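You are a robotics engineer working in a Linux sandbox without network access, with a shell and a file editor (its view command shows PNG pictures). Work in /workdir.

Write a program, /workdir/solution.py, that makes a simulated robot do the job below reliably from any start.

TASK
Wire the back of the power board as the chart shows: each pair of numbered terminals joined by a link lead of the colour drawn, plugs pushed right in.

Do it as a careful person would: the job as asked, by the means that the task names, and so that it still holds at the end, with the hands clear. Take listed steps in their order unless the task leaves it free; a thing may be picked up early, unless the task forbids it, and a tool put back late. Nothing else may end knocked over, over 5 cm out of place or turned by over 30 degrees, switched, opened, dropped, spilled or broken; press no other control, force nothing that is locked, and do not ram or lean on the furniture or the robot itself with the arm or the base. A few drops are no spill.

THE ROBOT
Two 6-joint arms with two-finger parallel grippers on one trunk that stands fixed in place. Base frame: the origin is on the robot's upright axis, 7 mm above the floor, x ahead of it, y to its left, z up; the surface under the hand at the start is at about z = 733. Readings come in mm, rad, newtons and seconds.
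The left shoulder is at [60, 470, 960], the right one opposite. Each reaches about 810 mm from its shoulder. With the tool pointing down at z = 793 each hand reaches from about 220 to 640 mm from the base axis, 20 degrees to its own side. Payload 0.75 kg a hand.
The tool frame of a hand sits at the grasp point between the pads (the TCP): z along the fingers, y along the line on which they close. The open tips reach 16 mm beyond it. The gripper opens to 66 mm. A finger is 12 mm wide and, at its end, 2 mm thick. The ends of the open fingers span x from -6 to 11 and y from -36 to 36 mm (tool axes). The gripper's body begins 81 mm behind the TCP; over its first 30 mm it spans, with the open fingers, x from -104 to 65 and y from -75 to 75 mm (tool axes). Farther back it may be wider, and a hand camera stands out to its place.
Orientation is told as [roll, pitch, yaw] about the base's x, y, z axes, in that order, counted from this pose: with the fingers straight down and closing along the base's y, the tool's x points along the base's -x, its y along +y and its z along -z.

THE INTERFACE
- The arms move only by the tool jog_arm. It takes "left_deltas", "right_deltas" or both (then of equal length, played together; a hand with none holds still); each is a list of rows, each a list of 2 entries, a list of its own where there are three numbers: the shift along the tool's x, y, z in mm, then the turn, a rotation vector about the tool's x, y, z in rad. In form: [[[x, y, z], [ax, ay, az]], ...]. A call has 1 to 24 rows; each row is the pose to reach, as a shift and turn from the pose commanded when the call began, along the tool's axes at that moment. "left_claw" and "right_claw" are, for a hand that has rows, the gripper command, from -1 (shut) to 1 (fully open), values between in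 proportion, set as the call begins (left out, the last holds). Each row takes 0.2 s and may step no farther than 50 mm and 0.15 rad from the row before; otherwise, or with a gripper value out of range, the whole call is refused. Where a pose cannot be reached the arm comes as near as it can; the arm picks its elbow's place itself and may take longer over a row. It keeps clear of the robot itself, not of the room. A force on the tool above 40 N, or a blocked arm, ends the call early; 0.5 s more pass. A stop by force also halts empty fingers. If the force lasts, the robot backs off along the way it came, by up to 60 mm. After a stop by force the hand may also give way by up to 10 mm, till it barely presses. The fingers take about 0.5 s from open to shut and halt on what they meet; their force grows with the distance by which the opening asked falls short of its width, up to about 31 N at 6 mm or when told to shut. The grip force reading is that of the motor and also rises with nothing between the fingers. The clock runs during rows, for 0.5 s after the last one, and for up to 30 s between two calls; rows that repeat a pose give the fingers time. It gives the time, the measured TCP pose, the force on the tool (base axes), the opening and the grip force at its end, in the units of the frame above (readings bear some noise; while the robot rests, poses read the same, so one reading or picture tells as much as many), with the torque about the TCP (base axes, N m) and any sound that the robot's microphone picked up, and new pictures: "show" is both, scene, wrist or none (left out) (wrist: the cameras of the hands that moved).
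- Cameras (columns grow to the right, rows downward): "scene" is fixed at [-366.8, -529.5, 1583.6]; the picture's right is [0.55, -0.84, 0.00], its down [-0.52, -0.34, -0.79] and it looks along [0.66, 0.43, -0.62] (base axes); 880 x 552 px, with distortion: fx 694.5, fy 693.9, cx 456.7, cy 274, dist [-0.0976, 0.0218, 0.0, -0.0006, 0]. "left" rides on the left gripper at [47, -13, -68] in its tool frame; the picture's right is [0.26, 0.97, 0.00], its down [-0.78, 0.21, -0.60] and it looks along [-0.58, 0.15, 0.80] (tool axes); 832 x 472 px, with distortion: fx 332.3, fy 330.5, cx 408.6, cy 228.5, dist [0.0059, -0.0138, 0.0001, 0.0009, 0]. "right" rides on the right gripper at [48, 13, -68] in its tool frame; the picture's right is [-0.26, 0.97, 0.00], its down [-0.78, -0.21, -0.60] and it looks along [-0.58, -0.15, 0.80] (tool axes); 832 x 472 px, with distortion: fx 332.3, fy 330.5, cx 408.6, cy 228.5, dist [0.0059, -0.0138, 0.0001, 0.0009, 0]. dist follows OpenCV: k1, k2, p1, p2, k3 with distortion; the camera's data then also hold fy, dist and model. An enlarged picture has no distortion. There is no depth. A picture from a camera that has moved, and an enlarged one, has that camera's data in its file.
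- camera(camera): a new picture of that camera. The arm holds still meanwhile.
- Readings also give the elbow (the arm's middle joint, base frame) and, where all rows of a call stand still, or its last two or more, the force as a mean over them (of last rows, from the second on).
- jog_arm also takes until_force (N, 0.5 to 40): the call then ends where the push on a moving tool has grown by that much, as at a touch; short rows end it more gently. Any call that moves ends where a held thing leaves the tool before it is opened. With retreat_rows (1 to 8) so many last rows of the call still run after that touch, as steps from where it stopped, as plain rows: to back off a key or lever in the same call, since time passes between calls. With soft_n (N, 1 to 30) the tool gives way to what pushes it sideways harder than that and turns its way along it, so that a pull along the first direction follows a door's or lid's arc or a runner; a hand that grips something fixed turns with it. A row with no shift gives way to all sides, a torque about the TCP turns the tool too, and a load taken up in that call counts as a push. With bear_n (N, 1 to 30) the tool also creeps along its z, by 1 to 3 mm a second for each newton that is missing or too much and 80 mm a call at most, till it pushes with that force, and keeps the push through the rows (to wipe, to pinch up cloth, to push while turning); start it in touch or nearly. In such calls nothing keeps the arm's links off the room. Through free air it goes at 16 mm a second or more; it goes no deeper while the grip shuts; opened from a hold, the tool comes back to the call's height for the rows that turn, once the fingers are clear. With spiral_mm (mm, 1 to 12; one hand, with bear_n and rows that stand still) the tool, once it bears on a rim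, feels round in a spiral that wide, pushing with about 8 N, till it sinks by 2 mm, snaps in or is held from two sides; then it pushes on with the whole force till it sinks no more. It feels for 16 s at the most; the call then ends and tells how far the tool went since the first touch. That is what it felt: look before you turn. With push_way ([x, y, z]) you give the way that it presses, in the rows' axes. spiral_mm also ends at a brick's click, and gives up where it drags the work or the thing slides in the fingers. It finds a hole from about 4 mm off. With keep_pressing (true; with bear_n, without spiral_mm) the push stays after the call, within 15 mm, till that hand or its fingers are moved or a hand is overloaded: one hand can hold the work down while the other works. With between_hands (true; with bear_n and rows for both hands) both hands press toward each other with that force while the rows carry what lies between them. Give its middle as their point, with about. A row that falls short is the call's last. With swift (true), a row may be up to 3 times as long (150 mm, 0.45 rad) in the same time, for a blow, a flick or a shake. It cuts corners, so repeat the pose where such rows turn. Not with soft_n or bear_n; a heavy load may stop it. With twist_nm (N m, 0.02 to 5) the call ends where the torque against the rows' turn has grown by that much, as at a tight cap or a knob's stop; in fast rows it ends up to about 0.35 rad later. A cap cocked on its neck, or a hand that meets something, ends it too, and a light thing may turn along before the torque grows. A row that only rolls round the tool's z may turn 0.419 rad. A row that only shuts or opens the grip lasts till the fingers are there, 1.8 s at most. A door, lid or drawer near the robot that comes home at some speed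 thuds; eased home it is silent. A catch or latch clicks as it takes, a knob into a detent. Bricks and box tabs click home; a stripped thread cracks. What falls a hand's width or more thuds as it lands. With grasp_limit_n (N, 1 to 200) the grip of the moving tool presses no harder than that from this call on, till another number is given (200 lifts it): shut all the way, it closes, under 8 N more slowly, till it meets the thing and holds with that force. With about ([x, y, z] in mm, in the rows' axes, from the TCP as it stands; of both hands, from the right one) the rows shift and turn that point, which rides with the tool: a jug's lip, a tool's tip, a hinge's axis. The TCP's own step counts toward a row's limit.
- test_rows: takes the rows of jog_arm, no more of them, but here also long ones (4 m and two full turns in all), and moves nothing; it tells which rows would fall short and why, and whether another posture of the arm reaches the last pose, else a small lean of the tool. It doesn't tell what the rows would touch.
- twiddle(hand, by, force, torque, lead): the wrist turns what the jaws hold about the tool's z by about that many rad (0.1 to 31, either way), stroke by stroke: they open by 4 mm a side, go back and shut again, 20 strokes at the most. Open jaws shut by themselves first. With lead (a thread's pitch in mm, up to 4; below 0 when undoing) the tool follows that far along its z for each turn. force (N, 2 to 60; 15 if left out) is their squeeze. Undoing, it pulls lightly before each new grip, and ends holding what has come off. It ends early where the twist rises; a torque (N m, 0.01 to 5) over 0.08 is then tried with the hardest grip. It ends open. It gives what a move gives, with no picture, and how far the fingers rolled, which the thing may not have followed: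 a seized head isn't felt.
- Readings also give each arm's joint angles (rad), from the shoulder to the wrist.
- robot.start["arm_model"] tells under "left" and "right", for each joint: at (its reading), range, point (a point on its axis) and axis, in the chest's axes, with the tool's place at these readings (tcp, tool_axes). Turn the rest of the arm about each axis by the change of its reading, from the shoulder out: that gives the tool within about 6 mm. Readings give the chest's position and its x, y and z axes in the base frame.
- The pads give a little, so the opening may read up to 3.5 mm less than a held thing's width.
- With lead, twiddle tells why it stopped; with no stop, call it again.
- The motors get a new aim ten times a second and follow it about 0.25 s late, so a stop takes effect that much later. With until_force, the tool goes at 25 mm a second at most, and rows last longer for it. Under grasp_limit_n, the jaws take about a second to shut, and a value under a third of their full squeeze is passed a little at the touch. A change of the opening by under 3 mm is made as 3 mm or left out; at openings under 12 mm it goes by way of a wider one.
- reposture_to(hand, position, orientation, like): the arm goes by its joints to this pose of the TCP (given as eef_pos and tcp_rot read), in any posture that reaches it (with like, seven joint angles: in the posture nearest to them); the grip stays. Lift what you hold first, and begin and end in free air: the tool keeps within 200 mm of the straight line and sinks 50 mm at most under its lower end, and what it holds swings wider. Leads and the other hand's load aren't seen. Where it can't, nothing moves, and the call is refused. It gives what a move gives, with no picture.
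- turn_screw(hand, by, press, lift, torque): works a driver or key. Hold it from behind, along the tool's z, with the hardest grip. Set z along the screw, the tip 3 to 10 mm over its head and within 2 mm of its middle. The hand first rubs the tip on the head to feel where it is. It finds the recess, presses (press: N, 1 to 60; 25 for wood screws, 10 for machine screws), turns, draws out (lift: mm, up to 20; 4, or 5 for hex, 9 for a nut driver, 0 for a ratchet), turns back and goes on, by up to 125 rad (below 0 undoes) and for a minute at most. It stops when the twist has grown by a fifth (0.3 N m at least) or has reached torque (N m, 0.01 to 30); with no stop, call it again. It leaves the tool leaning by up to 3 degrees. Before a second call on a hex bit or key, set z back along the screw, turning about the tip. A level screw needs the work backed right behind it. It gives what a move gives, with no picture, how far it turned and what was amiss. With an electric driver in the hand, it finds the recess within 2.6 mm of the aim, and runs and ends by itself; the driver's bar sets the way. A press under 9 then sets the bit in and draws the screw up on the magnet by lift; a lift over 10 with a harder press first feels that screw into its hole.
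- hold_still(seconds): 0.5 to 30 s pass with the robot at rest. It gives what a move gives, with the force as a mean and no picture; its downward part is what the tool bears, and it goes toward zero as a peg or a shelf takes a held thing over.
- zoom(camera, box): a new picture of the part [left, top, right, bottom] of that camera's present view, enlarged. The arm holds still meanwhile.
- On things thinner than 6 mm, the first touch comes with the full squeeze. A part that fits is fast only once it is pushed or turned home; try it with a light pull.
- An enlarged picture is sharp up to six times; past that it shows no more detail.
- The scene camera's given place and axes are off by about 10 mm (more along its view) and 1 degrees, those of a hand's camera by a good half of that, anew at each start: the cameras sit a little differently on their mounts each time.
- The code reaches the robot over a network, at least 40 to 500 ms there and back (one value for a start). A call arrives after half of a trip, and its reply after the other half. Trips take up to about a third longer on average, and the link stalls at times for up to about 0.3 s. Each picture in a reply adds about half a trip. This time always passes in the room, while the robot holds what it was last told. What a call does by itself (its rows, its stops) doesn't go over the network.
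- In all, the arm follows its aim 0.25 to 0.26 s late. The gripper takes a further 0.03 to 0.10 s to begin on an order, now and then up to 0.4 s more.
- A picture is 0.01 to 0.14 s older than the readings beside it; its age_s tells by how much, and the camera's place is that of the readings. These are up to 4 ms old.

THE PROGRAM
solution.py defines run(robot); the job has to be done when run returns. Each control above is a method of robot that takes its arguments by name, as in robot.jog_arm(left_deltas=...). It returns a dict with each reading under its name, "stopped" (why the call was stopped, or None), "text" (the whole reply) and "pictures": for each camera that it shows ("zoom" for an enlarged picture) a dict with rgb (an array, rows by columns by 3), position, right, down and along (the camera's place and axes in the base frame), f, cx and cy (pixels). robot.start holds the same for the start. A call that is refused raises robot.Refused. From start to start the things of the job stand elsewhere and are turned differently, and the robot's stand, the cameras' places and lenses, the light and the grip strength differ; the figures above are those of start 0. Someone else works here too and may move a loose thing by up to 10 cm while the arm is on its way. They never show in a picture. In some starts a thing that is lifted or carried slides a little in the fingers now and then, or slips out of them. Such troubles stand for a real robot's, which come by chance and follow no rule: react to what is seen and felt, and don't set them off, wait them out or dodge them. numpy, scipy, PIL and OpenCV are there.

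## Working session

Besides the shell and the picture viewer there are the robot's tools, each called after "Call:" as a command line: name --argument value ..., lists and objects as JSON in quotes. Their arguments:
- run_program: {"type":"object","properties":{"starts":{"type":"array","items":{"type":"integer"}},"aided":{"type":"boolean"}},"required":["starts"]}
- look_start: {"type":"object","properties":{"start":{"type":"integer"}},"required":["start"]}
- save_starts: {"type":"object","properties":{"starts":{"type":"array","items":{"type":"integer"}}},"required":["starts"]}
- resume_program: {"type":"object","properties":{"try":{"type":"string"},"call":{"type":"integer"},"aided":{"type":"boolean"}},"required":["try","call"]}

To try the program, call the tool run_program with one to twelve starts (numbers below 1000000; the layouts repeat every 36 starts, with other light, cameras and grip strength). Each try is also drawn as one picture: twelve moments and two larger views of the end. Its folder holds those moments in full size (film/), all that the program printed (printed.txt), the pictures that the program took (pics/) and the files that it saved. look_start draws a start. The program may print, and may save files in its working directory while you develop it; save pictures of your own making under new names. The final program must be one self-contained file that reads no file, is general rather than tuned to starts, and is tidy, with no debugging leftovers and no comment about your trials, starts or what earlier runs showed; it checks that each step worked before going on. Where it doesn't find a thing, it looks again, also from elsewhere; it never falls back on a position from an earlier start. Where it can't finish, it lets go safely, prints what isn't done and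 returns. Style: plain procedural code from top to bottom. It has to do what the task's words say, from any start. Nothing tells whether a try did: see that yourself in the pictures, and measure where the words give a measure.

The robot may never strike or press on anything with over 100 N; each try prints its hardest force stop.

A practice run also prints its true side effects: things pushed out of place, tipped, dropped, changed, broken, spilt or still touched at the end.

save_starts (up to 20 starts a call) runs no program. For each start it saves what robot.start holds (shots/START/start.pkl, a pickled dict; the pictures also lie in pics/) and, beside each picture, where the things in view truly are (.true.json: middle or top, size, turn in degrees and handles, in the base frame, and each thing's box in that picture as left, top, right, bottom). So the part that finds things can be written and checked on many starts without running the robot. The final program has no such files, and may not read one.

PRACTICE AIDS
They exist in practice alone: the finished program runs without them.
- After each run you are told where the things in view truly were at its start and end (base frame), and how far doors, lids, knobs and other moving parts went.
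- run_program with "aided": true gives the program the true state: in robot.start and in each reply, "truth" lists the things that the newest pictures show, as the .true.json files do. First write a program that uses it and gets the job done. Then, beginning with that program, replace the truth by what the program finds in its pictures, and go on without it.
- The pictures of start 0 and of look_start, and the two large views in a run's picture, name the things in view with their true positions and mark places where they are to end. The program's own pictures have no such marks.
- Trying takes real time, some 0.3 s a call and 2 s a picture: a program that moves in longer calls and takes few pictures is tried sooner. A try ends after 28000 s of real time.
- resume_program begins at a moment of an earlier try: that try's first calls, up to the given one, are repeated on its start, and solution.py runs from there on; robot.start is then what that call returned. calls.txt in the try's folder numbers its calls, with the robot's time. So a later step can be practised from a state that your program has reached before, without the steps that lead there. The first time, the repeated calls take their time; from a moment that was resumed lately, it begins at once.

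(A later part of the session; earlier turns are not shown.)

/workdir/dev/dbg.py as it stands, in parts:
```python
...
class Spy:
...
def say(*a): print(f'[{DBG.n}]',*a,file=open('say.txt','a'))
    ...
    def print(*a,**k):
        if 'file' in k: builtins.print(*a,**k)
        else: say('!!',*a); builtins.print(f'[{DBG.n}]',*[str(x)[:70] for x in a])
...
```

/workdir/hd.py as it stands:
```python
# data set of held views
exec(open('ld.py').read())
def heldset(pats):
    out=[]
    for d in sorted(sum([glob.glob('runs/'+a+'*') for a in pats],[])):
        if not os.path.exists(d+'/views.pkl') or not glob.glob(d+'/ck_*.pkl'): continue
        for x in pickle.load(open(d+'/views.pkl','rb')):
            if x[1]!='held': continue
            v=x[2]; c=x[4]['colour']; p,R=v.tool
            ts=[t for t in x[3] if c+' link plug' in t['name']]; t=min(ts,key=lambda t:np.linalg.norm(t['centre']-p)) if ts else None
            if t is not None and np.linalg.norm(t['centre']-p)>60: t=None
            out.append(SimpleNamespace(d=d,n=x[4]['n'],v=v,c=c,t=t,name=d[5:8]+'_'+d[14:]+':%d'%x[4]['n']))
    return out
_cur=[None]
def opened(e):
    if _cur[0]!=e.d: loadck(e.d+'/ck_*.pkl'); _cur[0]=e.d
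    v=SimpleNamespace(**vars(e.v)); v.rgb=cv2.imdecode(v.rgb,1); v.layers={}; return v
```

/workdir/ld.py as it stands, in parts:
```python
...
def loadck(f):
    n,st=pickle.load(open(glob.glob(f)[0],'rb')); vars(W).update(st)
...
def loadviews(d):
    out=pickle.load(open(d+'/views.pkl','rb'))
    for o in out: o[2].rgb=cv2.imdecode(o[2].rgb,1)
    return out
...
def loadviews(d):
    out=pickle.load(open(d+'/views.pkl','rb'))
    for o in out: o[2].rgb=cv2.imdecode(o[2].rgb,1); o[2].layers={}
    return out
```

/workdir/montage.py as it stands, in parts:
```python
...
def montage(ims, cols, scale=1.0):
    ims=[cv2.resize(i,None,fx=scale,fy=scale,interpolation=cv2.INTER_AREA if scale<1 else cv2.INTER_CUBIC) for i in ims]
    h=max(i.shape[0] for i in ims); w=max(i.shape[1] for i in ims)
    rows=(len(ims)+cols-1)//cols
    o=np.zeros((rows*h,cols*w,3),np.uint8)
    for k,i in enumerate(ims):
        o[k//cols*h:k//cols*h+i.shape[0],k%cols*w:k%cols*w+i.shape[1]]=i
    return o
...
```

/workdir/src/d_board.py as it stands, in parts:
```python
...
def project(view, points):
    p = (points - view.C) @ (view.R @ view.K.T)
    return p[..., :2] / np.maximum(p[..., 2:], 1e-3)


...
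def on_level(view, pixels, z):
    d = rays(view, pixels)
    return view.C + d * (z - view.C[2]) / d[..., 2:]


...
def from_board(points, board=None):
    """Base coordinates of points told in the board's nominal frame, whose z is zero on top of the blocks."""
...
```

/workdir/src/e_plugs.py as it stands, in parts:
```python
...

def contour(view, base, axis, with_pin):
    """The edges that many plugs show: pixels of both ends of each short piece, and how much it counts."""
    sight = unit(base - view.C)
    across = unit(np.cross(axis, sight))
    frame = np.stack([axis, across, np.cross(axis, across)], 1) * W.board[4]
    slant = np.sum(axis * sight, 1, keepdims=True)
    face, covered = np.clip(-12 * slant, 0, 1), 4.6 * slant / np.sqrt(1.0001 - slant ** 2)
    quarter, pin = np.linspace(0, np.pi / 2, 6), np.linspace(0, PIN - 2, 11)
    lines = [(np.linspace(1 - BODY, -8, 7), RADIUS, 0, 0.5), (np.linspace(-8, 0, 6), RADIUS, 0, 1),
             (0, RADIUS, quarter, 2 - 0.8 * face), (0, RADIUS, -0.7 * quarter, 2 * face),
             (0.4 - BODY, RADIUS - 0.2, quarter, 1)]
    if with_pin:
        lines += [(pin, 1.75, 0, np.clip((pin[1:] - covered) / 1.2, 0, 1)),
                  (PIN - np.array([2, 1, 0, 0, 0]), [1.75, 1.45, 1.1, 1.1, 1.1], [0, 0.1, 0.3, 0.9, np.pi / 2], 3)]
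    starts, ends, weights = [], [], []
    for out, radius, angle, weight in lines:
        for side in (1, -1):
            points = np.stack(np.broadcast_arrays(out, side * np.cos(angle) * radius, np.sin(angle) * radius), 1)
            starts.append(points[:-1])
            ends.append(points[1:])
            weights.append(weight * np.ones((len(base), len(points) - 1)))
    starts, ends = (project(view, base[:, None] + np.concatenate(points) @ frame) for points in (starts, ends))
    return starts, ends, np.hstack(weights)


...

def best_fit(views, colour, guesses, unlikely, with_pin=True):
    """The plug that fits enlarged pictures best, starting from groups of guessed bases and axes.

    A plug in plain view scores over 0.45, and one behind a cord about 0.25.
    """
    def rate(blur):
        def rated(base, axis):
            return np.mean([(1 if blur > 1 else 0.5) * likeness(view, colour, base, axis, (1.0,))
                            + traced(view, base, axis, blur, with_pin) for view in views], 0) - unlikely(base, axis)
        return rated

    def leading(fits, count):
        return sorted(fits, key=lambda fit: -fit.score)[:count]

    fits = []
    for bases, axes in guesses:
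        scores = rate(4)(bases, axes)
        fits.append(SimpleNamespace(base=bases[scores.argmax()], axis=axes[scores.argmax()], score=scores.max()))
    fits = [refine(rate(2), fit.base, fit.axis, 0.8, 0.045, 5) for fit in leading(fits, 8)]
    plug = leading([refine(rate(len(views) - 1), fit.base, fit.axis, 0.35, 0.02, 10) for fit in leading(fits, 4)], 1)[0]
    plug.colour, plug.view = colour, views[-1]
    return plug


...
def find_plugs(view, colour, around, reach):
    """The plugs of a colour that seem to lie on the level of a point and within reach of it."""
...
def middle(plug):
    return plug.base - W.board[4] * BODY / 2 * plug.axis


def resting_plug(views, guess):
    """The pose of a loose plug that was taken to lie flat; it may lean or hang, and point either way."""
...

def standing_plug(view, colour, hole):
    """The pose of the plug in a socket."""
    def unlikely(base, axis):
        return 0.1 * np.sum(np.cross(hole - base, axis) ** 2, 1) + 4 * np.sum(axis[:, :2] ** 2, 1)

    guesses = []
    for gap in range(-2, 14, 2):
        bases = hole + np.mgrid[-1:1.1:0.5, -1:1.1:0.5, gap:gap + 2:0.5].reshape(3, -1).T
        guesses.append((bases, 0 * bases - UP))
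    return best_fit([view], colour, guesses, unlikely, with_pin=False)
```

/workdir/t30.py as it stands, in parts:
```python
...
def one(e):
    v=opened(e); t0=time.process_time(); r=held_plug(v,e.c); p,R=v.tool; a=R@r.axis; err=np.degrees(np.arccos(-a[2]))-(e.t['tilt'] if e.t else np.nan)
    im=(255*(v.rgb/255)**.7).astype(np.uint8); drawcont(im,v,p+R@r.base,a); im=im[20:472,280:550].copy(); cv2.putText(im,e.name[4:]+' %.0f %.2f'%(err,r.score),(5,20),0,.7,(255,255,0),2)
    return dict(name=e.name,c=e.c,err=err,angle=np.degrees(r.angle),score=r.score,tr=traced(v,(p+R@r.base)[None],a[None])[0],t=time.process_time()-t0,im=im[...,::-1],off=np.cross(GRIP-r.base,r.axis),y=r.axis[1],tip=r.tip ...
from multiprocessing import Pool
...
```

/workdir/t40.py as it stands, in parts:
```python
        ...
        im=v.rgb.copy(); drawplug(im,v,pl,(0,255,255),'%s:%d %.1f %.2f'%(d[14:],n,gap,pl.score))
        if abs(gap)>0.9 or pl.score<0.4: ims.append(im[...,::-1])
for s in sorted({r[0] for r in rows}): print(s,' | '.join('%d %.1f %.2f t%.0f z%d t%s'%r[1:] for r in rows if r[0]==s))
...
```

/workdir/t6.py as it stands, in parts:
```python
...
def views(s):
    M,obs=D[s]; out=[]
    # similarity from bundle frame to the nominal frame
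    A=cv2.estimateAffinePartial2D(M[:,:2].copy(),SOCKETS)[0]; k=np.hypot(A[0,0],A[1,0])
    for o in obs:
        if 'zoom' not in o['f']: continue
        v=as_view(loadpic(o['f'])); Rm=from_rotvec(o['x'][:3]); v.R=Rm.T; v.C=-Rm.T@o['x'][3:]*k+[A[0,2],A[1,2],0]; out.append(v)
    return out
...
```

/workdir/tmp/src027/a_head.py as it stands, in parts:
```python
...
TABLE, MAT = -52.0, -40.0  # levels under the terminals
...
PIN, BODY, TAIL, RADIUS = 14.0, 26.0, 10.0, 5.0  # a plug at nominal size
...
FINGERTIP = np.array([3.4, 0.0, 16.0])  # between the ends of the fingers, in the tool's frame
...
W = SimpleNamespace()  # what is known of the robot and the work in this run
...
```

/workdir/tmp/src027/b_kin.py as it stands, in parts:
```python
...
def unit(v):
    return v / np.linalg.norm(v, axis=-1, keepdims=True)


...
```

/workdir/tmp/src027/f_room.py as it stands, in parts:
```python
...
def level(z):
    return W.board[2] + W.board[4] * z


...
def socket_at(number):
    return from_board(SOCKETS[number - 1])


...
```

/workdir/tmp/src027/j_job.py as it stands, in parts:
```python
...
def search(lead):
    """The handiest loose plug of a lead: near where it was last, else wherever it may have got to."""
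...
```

View /workdir/tmp/m.png

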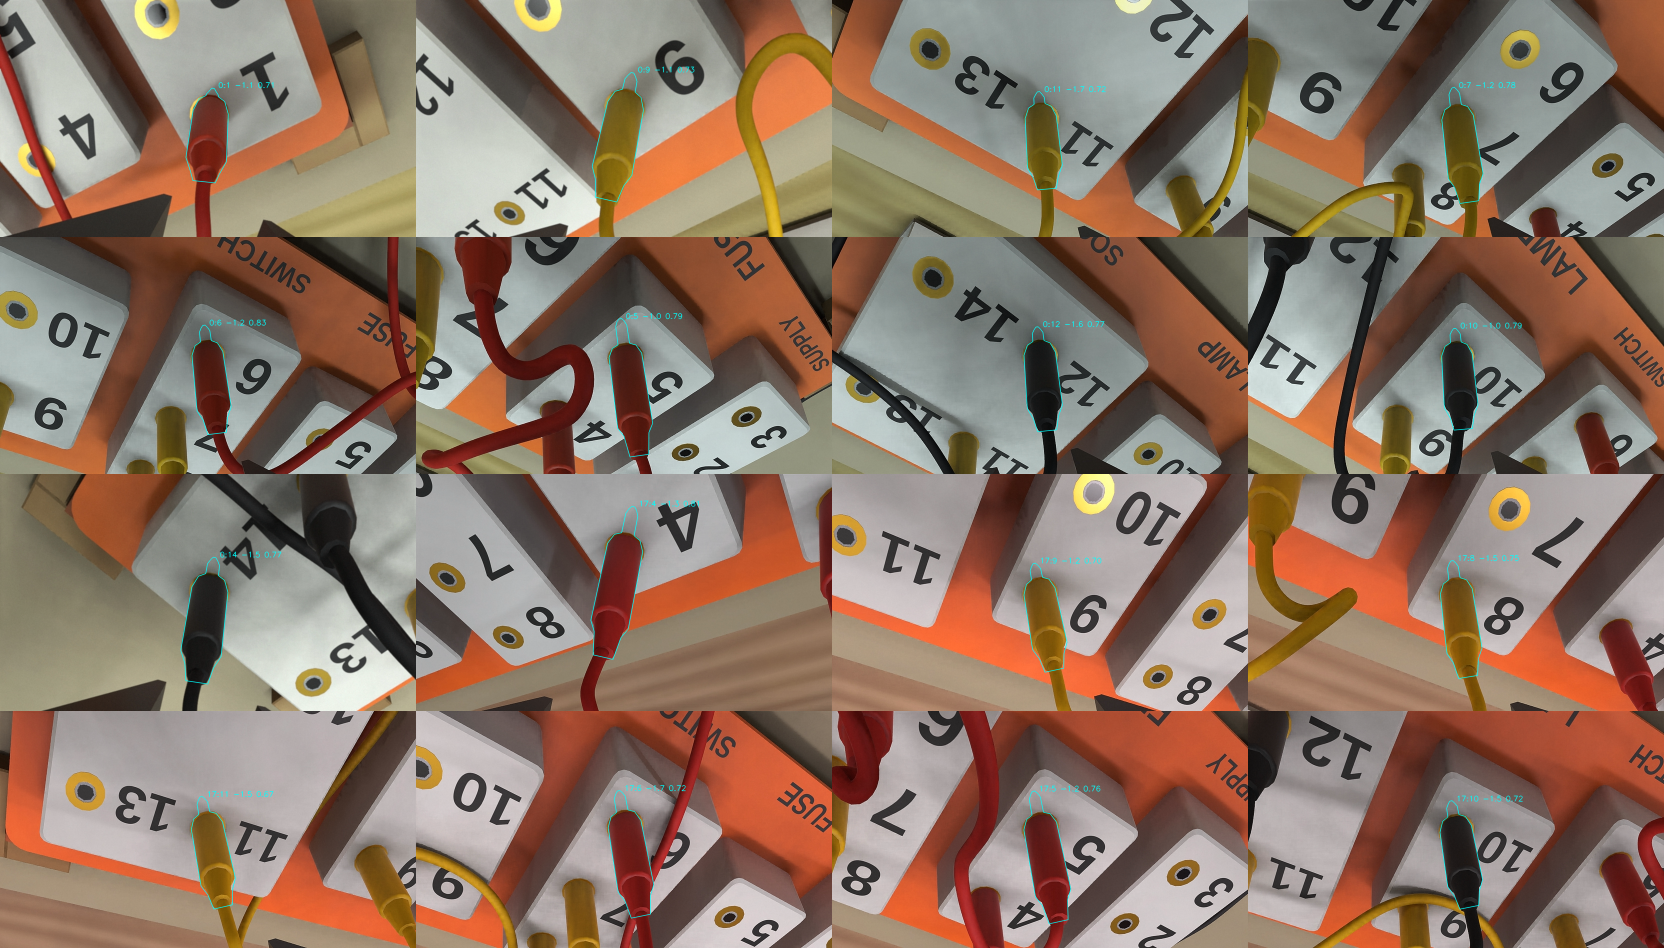

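```bash
cd /workdir && sed -i "s/if abs(gap)>0.9 or pl.score<0.4: ims.append(im\[...,::-1\])/if '%s:%d'%(d[14:],n) in sys.argv[2].split(): ims.append(im[...,::-1]); ims.append(v.rgb[...,::-1])/" t40.py && OMP_NUM_THREADS=1 python3 t40.py 027 "10:3 23:11 23:12 3:6 3:14 23:10" >/dev/null
```

```text
(no output)
```

View /workdir/tmp/m.png

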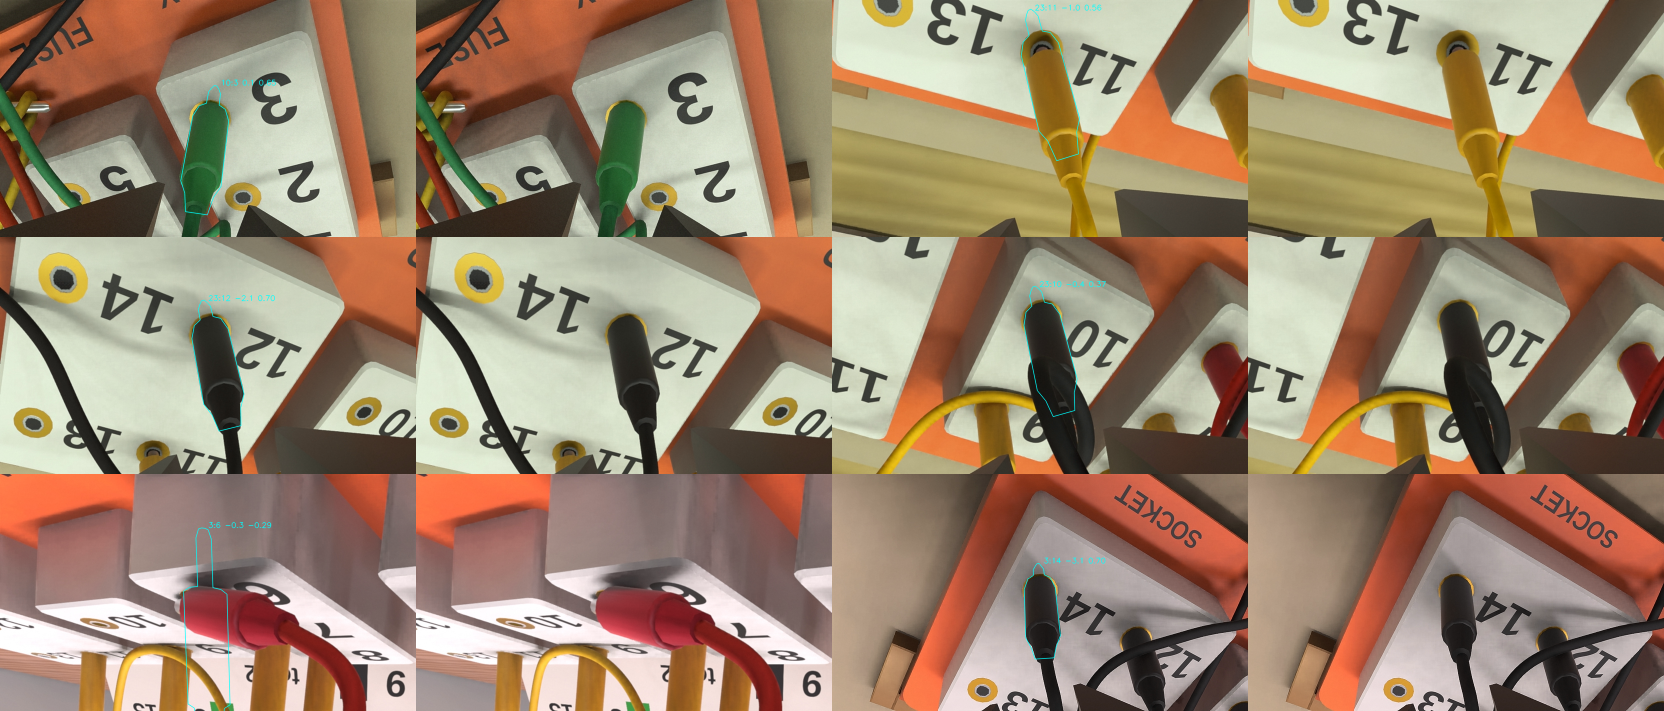

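```bash
cd /workdir && cat > t41.py <<'EOF'
exec(open('hd.py').read())
import re
for d in sorted(glob.glob('runs/'+sys.argv[1]+'*')):
    loadck(d+'/ck_*.pkl'); L=open(d+'/say.txt').read().splitlines(); out=[]
    for x in loadviews(d):
        if x[1]!='seated': continue
        v=x[2]; hole=x[4]['hole']; n=1+int(np.argmin([np.linalg.norm(socket_at(k)-hole) for k in range(1,15)])); R=v.tool[1]
        ls=[l for l in L if l.startswith('[%d]'%(x[4]['n']-3)) and ' at ' in l]
        if not ls: continue
        at=np.array(re.search(r'at \[(.*?)\]',ls[0]).group(1).split(),float); P=from_board(at/W.board[4])-R@[10,0,35]+R@FINGERTIP
        ts=[t for t in x[3] if 'link plug' in t['name']]; t=min(ts,key=lambda t:np.linalg.norm(t['centre']-hole))
        off=(P-hole)@unit(R[:,0]*[1,1,0]); a=np.arcsin(R[2,0])
        out.append('%d a%.0f z%.1f o%.1f c%.1f w%s T%d d%.0f'%(n,np.degrees(a),P[2]-level(BODY),off,P[2]-level(BODY)-off*np.tan(a),ls[0].split()[-1],t['centre'][2],np.linalg.norm((t['centre']-hole)[:2])))
    print(d[14:]); print('\n'.join('  '+' | '.join(out[i:i+4]) for i in range(0,len(out),4)))
EOF
OMP_NUM_THREADS=1 python3 t41.py 027
```

```text
0
  1 a-6 z0.1 o0.6 c0.2 w6.6 T796 d2 | 4 a-11 z-0.3 o2.3 c0.2 w6.6 T796 d1 | 8 a-18 z0.6 o1.2 c0.9 w6.3 T796 d1 | 9 a-22 z0.1 o2.9 c1.3 w6.3 T796 d2
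  11 a-12 z0.3 o0.6 c0.4 w6.3 T796 d1 | 7 a-19 z-0.6 o1.5 c-0.0 w6.3 T796 d1 | 6 a-15 z-0.1 o0.5 c0.1 w6.3 T796 d29 | 5 a-28 z-0.7 o1.4 c0.1 w6.3 T796 d33
  12 a-11 z-0.6 o0.5 c-0.5 w6.6 T796 d45 | 10 a-12 z-0.7 o1.9 c-0.3 w6.3 T796 d33 | 2 a-18 z0.2 o1.8 c0.8 w6.3 T796 d1 | 14 a-16 z-0.0 o0.8 c0.2 w6.3 T796 d1
  3 a-12 z0.2 o1.0 c0.4 w6.6 T796 d1 | 13 a-28 z0.8 o1.2 c1.5 w6.3 T796 d2
10
  1 a-28 z5.0 o1.1 c5.6 w5.2 T804 d7 | 4 a-28 z4.3 o0.8 c4.7 w4.8 T804 d6 | 8 a-26 z4.8 o1.2 c5.4 w4.4 T804 d5 | 3 a-21 z-18.2 o1.8 c-17.5 w8.5 T808 d9
17
  1 a-28 z4.5 o-0.9 c4.0 w5.0 T809 d6 | 4 a-31 z2.4 o1.8 c3.5 w5.4 T809 d7 | 9 a-15 z1.2 o0.8 c1.4 w5.8 T809 d7 | 8 a-18 z1.2 o0.8 c1.5 w5.8 T809 d6
  11 a-17 z3.1 o1.1 c3.4 w5.0 T809 d8 | 7 a-12 z0.3 o0.4 c0.4 w6.1 T809 d7 | 6 a-24 z1.6 o0.1 c1.7 w5.8 T809 d21 | 5 a-25 z0.9 o1.9 c1.8 w5.8 T809 d24
  12 a-17 z1.2 o1.0 c1.5 w5.8 T809 d36 | 10 a-17 z2.3 o-0.1 c2.3 w5.8 T809 d25 | 2 a-22 z1.9 o0.8 c2.2 w5.4 T809 d7 | 14 a-17 z3.5 o0.3 c3.6 w5.0 T809 d8
  3 a-22 z1.2 o1.1 c1.7 w5.8 T809 d7 | 13 a-16 z2.0 o1.1 c2.3 w5.4 T809 d8
2
  4 a-14 z1.0 o0.6 c1.2 w5.8 T752 d167 | 1 a-33 z-14.6 o1.5 c-13.6 w0.0 T752 d143 | 9 a-25 z3.4 o1.9 c4.3 w5.0 T794 d7 | 8 a-17 z3.7 o0.7 c3.9 w5.0 T794 d8
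  11 a-11 z0.9 o0.1 c0.9 w5.8 T794 d7 | 7 a-18 z0.8 o2.2 c1.5 w5.6 T794 d8 | 6 a-27 z6.0 o0.4 c6.2 w4.6 T794 d8 | 5 a-23 z2.5 o1.2 c3.1 w5.2 T794 d8
  12 a-19 z1.3 o2.2 c2.1 w5.4 T794 d35 | 10 a-19 z3.7 o0.9 c4.0 w5.0 T794 d23 | 3 a-19 z2.8 o0.6 c3.0 w5.2 T794 d8 | 13 a-25 z4.3 o0.8 c4.7 w5.0 T794 d8
23
  1 a-17 z3.7 o0.2 c3.8 w5.3 T808 d2 | 4 a-29 z2.3 o0.7 c2.7 w5.5 T808 d1 | 9 a-17 z3.6 o0.3 c3.7 w5.5 T808 d0 | 8 a-26 z2.4 o0.2 c2.5 w6.0 T808 d1
  11 a-29 z8.7 o0.8 c9.1 w5.3 T813 d1 | 7 a-21 z1.8 o0.4 c1.9 w6.0 T808 d1 | 6 a-25 z4.2 o0.2 c4.3 w5.1 T808 d27 | 5 a-25 z4.2 o-0.5 c4.0 w5.3 T808 d31
  12 a-22 z1.7 o1.6 c2.3 w6.0 T813 d42 | 10 a-23 z3.2 o1.6 c3.9 w5.5 T808 d31 | 2 a-24 z5.1 o-0.4 c4.9 w5.1 T808 d2 | 14 a-3 z-23.2 o10.6 c-22.6 w0.0 T802 d11
  3 a-26 z3.3 o1.8 c4.2 w5.5 T808 d4 | 13 a-31 z3.6 o0.9 c4.2 w5.8 T808 d1
3
  1 a-17 z2.2 o1.1 c2.6 w5.9 T801 d4 | 4 a-9 z1.5 o0.2 c1.5 w5.9 T801 d3 | 8 a-23 z2.0 o1.8 c2.8 w5.5 T801 d4 | 9 a-21 z2.6 o-1.1 c2.2 w5.9 T801 d4
  11 a-9 z1.3 o1.3 c1.5 w5.9 T801 d6 | 7 a-24 z2.6 o0.4 c2.8 w5.9 T801 d6 | 5 a-18 z2.0 o0.6 c2.2 w5.9 T801 d27 | 6 a-59 z-15.4 o4.9 c-7.4 w0.0 T801 d20
  12 a-13 z1.9 o0.5 c2.0 w5.9 T801 d38 | 10 a-19 z1.7 o0.8 c2.0 w5.9 T801 d26 | 2 a-17 z2.0 o0.7 c2.2 w5.9 T801 d4 | 14 a-11 z1.4 o-0.0 c1.4 w5.9 T801 d6
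  3 a-15 z1.5 o1.2 c1.9 w5.9 T801 d3 | 13 a-12 z2.3 o0.1 c2.3 w5.9 T801 d6
```

```bash
cd /workdir && cat >> t41.py <<'EOF'
    A=np.array([[float(k) for k in re.search(r'a(\S+) z(\S+) o(\S+) c(\S+) w(\S+)',o).groups()] for o in out]); s=W.board[4]
    print('  scale %.3f'%s,'gap',np.round(A[:,3]-2.7*(6.9*s-A[:,4])-2*np.sin(-np.radians(A[:,0])),1))
EOF
OMP_NUM_THREADS=1 python3 t41.py 027 | grep scale
python3 - <<'EOF'
s=open('/workdir/src/e_plugs.py').read()
a=s.index('def standing_plug(')
s=s[:a]
s=s.replace(', with_pin=True','').replace(', with_pin','')
s=s.replace('''             (0.4 - BODY, RADIUS - 0.2, quarter, 1)]
    if with_pin:
        lines += [(pin, 1.75, 0, np.clip((pin[1:] - covered) / 1.2, 0, 1)),
                  (PIN''','''             (0.4 - BODY, RADIUS - 0.2, quarter, 1), (pin, 1.75, 0, np.clip((pin[1:] - covered) / 1.2, 0, 1)),
             (PIN''')
open('/workdir/src/e_plugs.py','w').write(s)
EOF
cat >> dev/dbg.py <<'EOF'
def drawcont(im,v,base,axis,col=(0,255,255)):
    a,b,w=contour(v,base[None],axis[None])
    for s,e,k in zip(a[0],b[0],w[0]):
        if k>0.2: cv2.line(im,tuple(np.round(s.clip(-9e3,9e3)*16).astype(int)),tuple(np.round(e.clip(-9e3,9e3)*16).astype(int)),col,1,cv2.LINE_AA,4)
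EOF
sed -i 's/tr=traced(v,(p+R@r.base)\[None\],a\[None\])\[0\],//' t30.py; OMP_NUM_THREADS=1 python3 t30.py 027 all; grep -h "picked" runs/027*/say.txt | awk '{print int($5)}' | sort -n | uniq -c | tr '\n' ';'; grep "picked.* w 1[0-9]" runs/027*/say.txt
```

```text
  scale 0.998 gap [-0.8 -1.  -1.3 -1.  -1.6 -2.2 -2.  -2.4 -1.7 -2.3 -1.4 -1.9 -0.8 -1. ]
  scale 0.950 gap [  1.   -1.   -1.3 -13. ]
  scale 0.957 gap [-1.3 -0.8 -1.3 -1.3 -1.5 -1.4 -1.3 -1.2 -1.2 -0.4 -1.8 -1.3 -1.2 -1.5]
  scale 0.930 gap [ -1.  -32.   -0.4  -0.5  -1.1  -1.3   0.4  -1.   -1.3  -0.5  -0.9   0. ]
  scale 0.965 gap [ -0.4  -1.4  -0.   -0.2   4.5  -0.6  -0.8  -0.5  -0.2  -0.   -0.1 -40.7   0.2   0.9]
  scale 0.958 gap [  0.1  -0.7  -1.   -0.4  -0.7   0.1  -0.3 -27.   -0.4  -0.6  -0.3  -0.9  -0.5  -0. ]
low 233 [0.46 0.79 1.25 2.11] >4: 5 >8: 3 score [0.2  0.45 0.65]
high 139 [0.3  0.62 0.94 1.79] >4: 4 >8: 3 score [0.39 0.5  0.71]
t 0.49663449026756756
      5 1;      2 2;      1 6;     26 7;    142 8;      1 11;runs/027_start10/say.txt:[1771] picked True w 11.5
```

View /workdir/tmp/m.png

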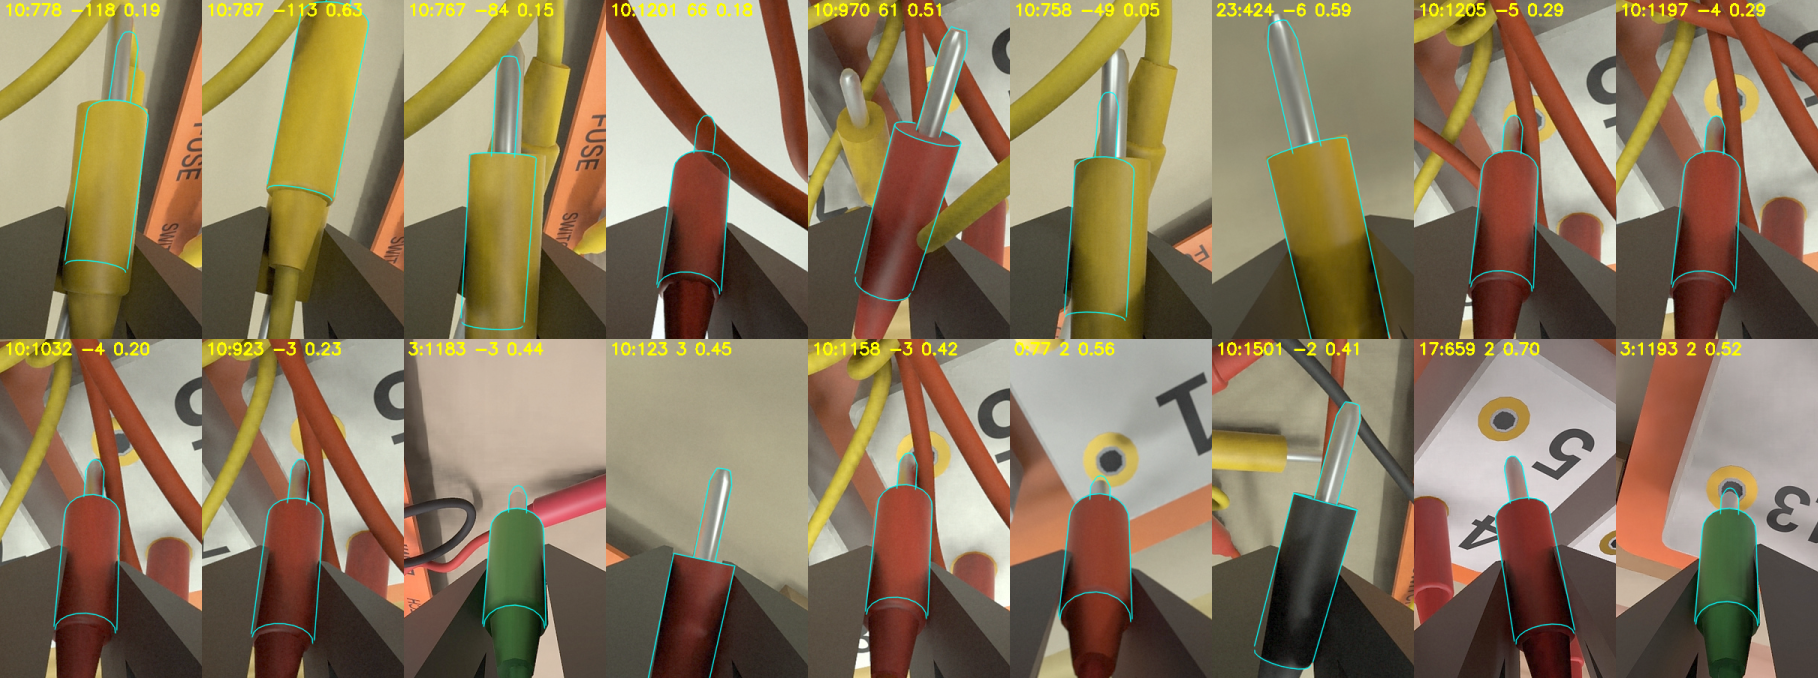

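```bash
cd /workdir && cat > t42.py <<'EOF'
exec(open('hd.py').read())
cv2.setNumThreads(1)
S=[]
for d in sorted(glob.glob('runs/'+sys.argv[1]+'*')):
    for x in pickle.load(open(d+'/views.pkl','rb')):
        if x[1]=='inspect': S.append(SimpleNamespace(d=d,n=x[4]['n'],v=x[2],c=x[4]['colour'],ts=[t for t in x[3] if x[4]['colour']+' link plug' in t['name']],name=d[14:]+':%d'%x[4]['n']))
def one(e):
    v=opened(e); t0=time.process_time(); m=on_level(v,np.array(v.rgb.shape[1::-1])/2,level(MAT+5))
    f=find_plugs(v,e.c,m,50)
    if not f: return None
    g=max(f,key=lambda o:o.score-np.linalg.norm(middle(o)-m)/60); r=resting_plug([v],g)
    t=min(e.ts,key=lambda t:np.linalg.norm(t['centre']-r.base)) if e.ts else None
    c=r.base-11*W.board[4]*r.axis; d=np.array(t['centre'])-c if t else np.full(3,np.nan)
    err=np.degrees(np.arccos(-r.axis[2]))-t['tilt'] if t and np.linalg.norm(d)<40 else np.nan
    im=(255*(v.rgb/255)**.7).astype(np.uint8); drawcont(im,v,r.base,r.axis); u=np.clip(project(v,c),[130,130],[700,340]).astype(int); im=im[u[1]-130:u[1]+130,u[0]-130:u[0]+130].copy(); cv2.putText(im,e.name+' %.0f %.2f %.2f'%(err,r.score,g.score),(5,20),0,.6,(255,255,0),2)
    return dict(name=e.name,err=err,score=r.score,d=d,t=time.process_time()-t0,im=im[...,::-1])
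from multiprocessing import Pool
with Pool(2) as P: out=[o for o in P.map(one,S) if o]
e=np.abs([o['err'] for o in out]); print(len(out),np.isnan(e).sum(),np.nanpercentile(e,[50,75,90,95]),(e>10).sum(),'t',np.mean([o['t'] for o in out]))
print('score',np.percentile([o['score'] for o in out if abs(o['err'])<10],[2,10,25,50,75]))
a=sorted([o for o in out if abs(o['err'])>8],key=lambda o:-abs(o['err']))[:14]; b=sorted([o for o in out if not abs(o['err'])>8],key=lambda o:o['score'])[:42:2]
cv2.imwrite('tmp/m.png',montage([o['im'] for o in a+b][:35],7,.9))
EOF
OMP_NUM_THREADS=1 python3 t42.py 027
```

```text
208 64 [0.81 2.68 8.   9.03] 6 t 0.6804070025961534
score [0.44 0.56 0.62 0.71 0.78]
```

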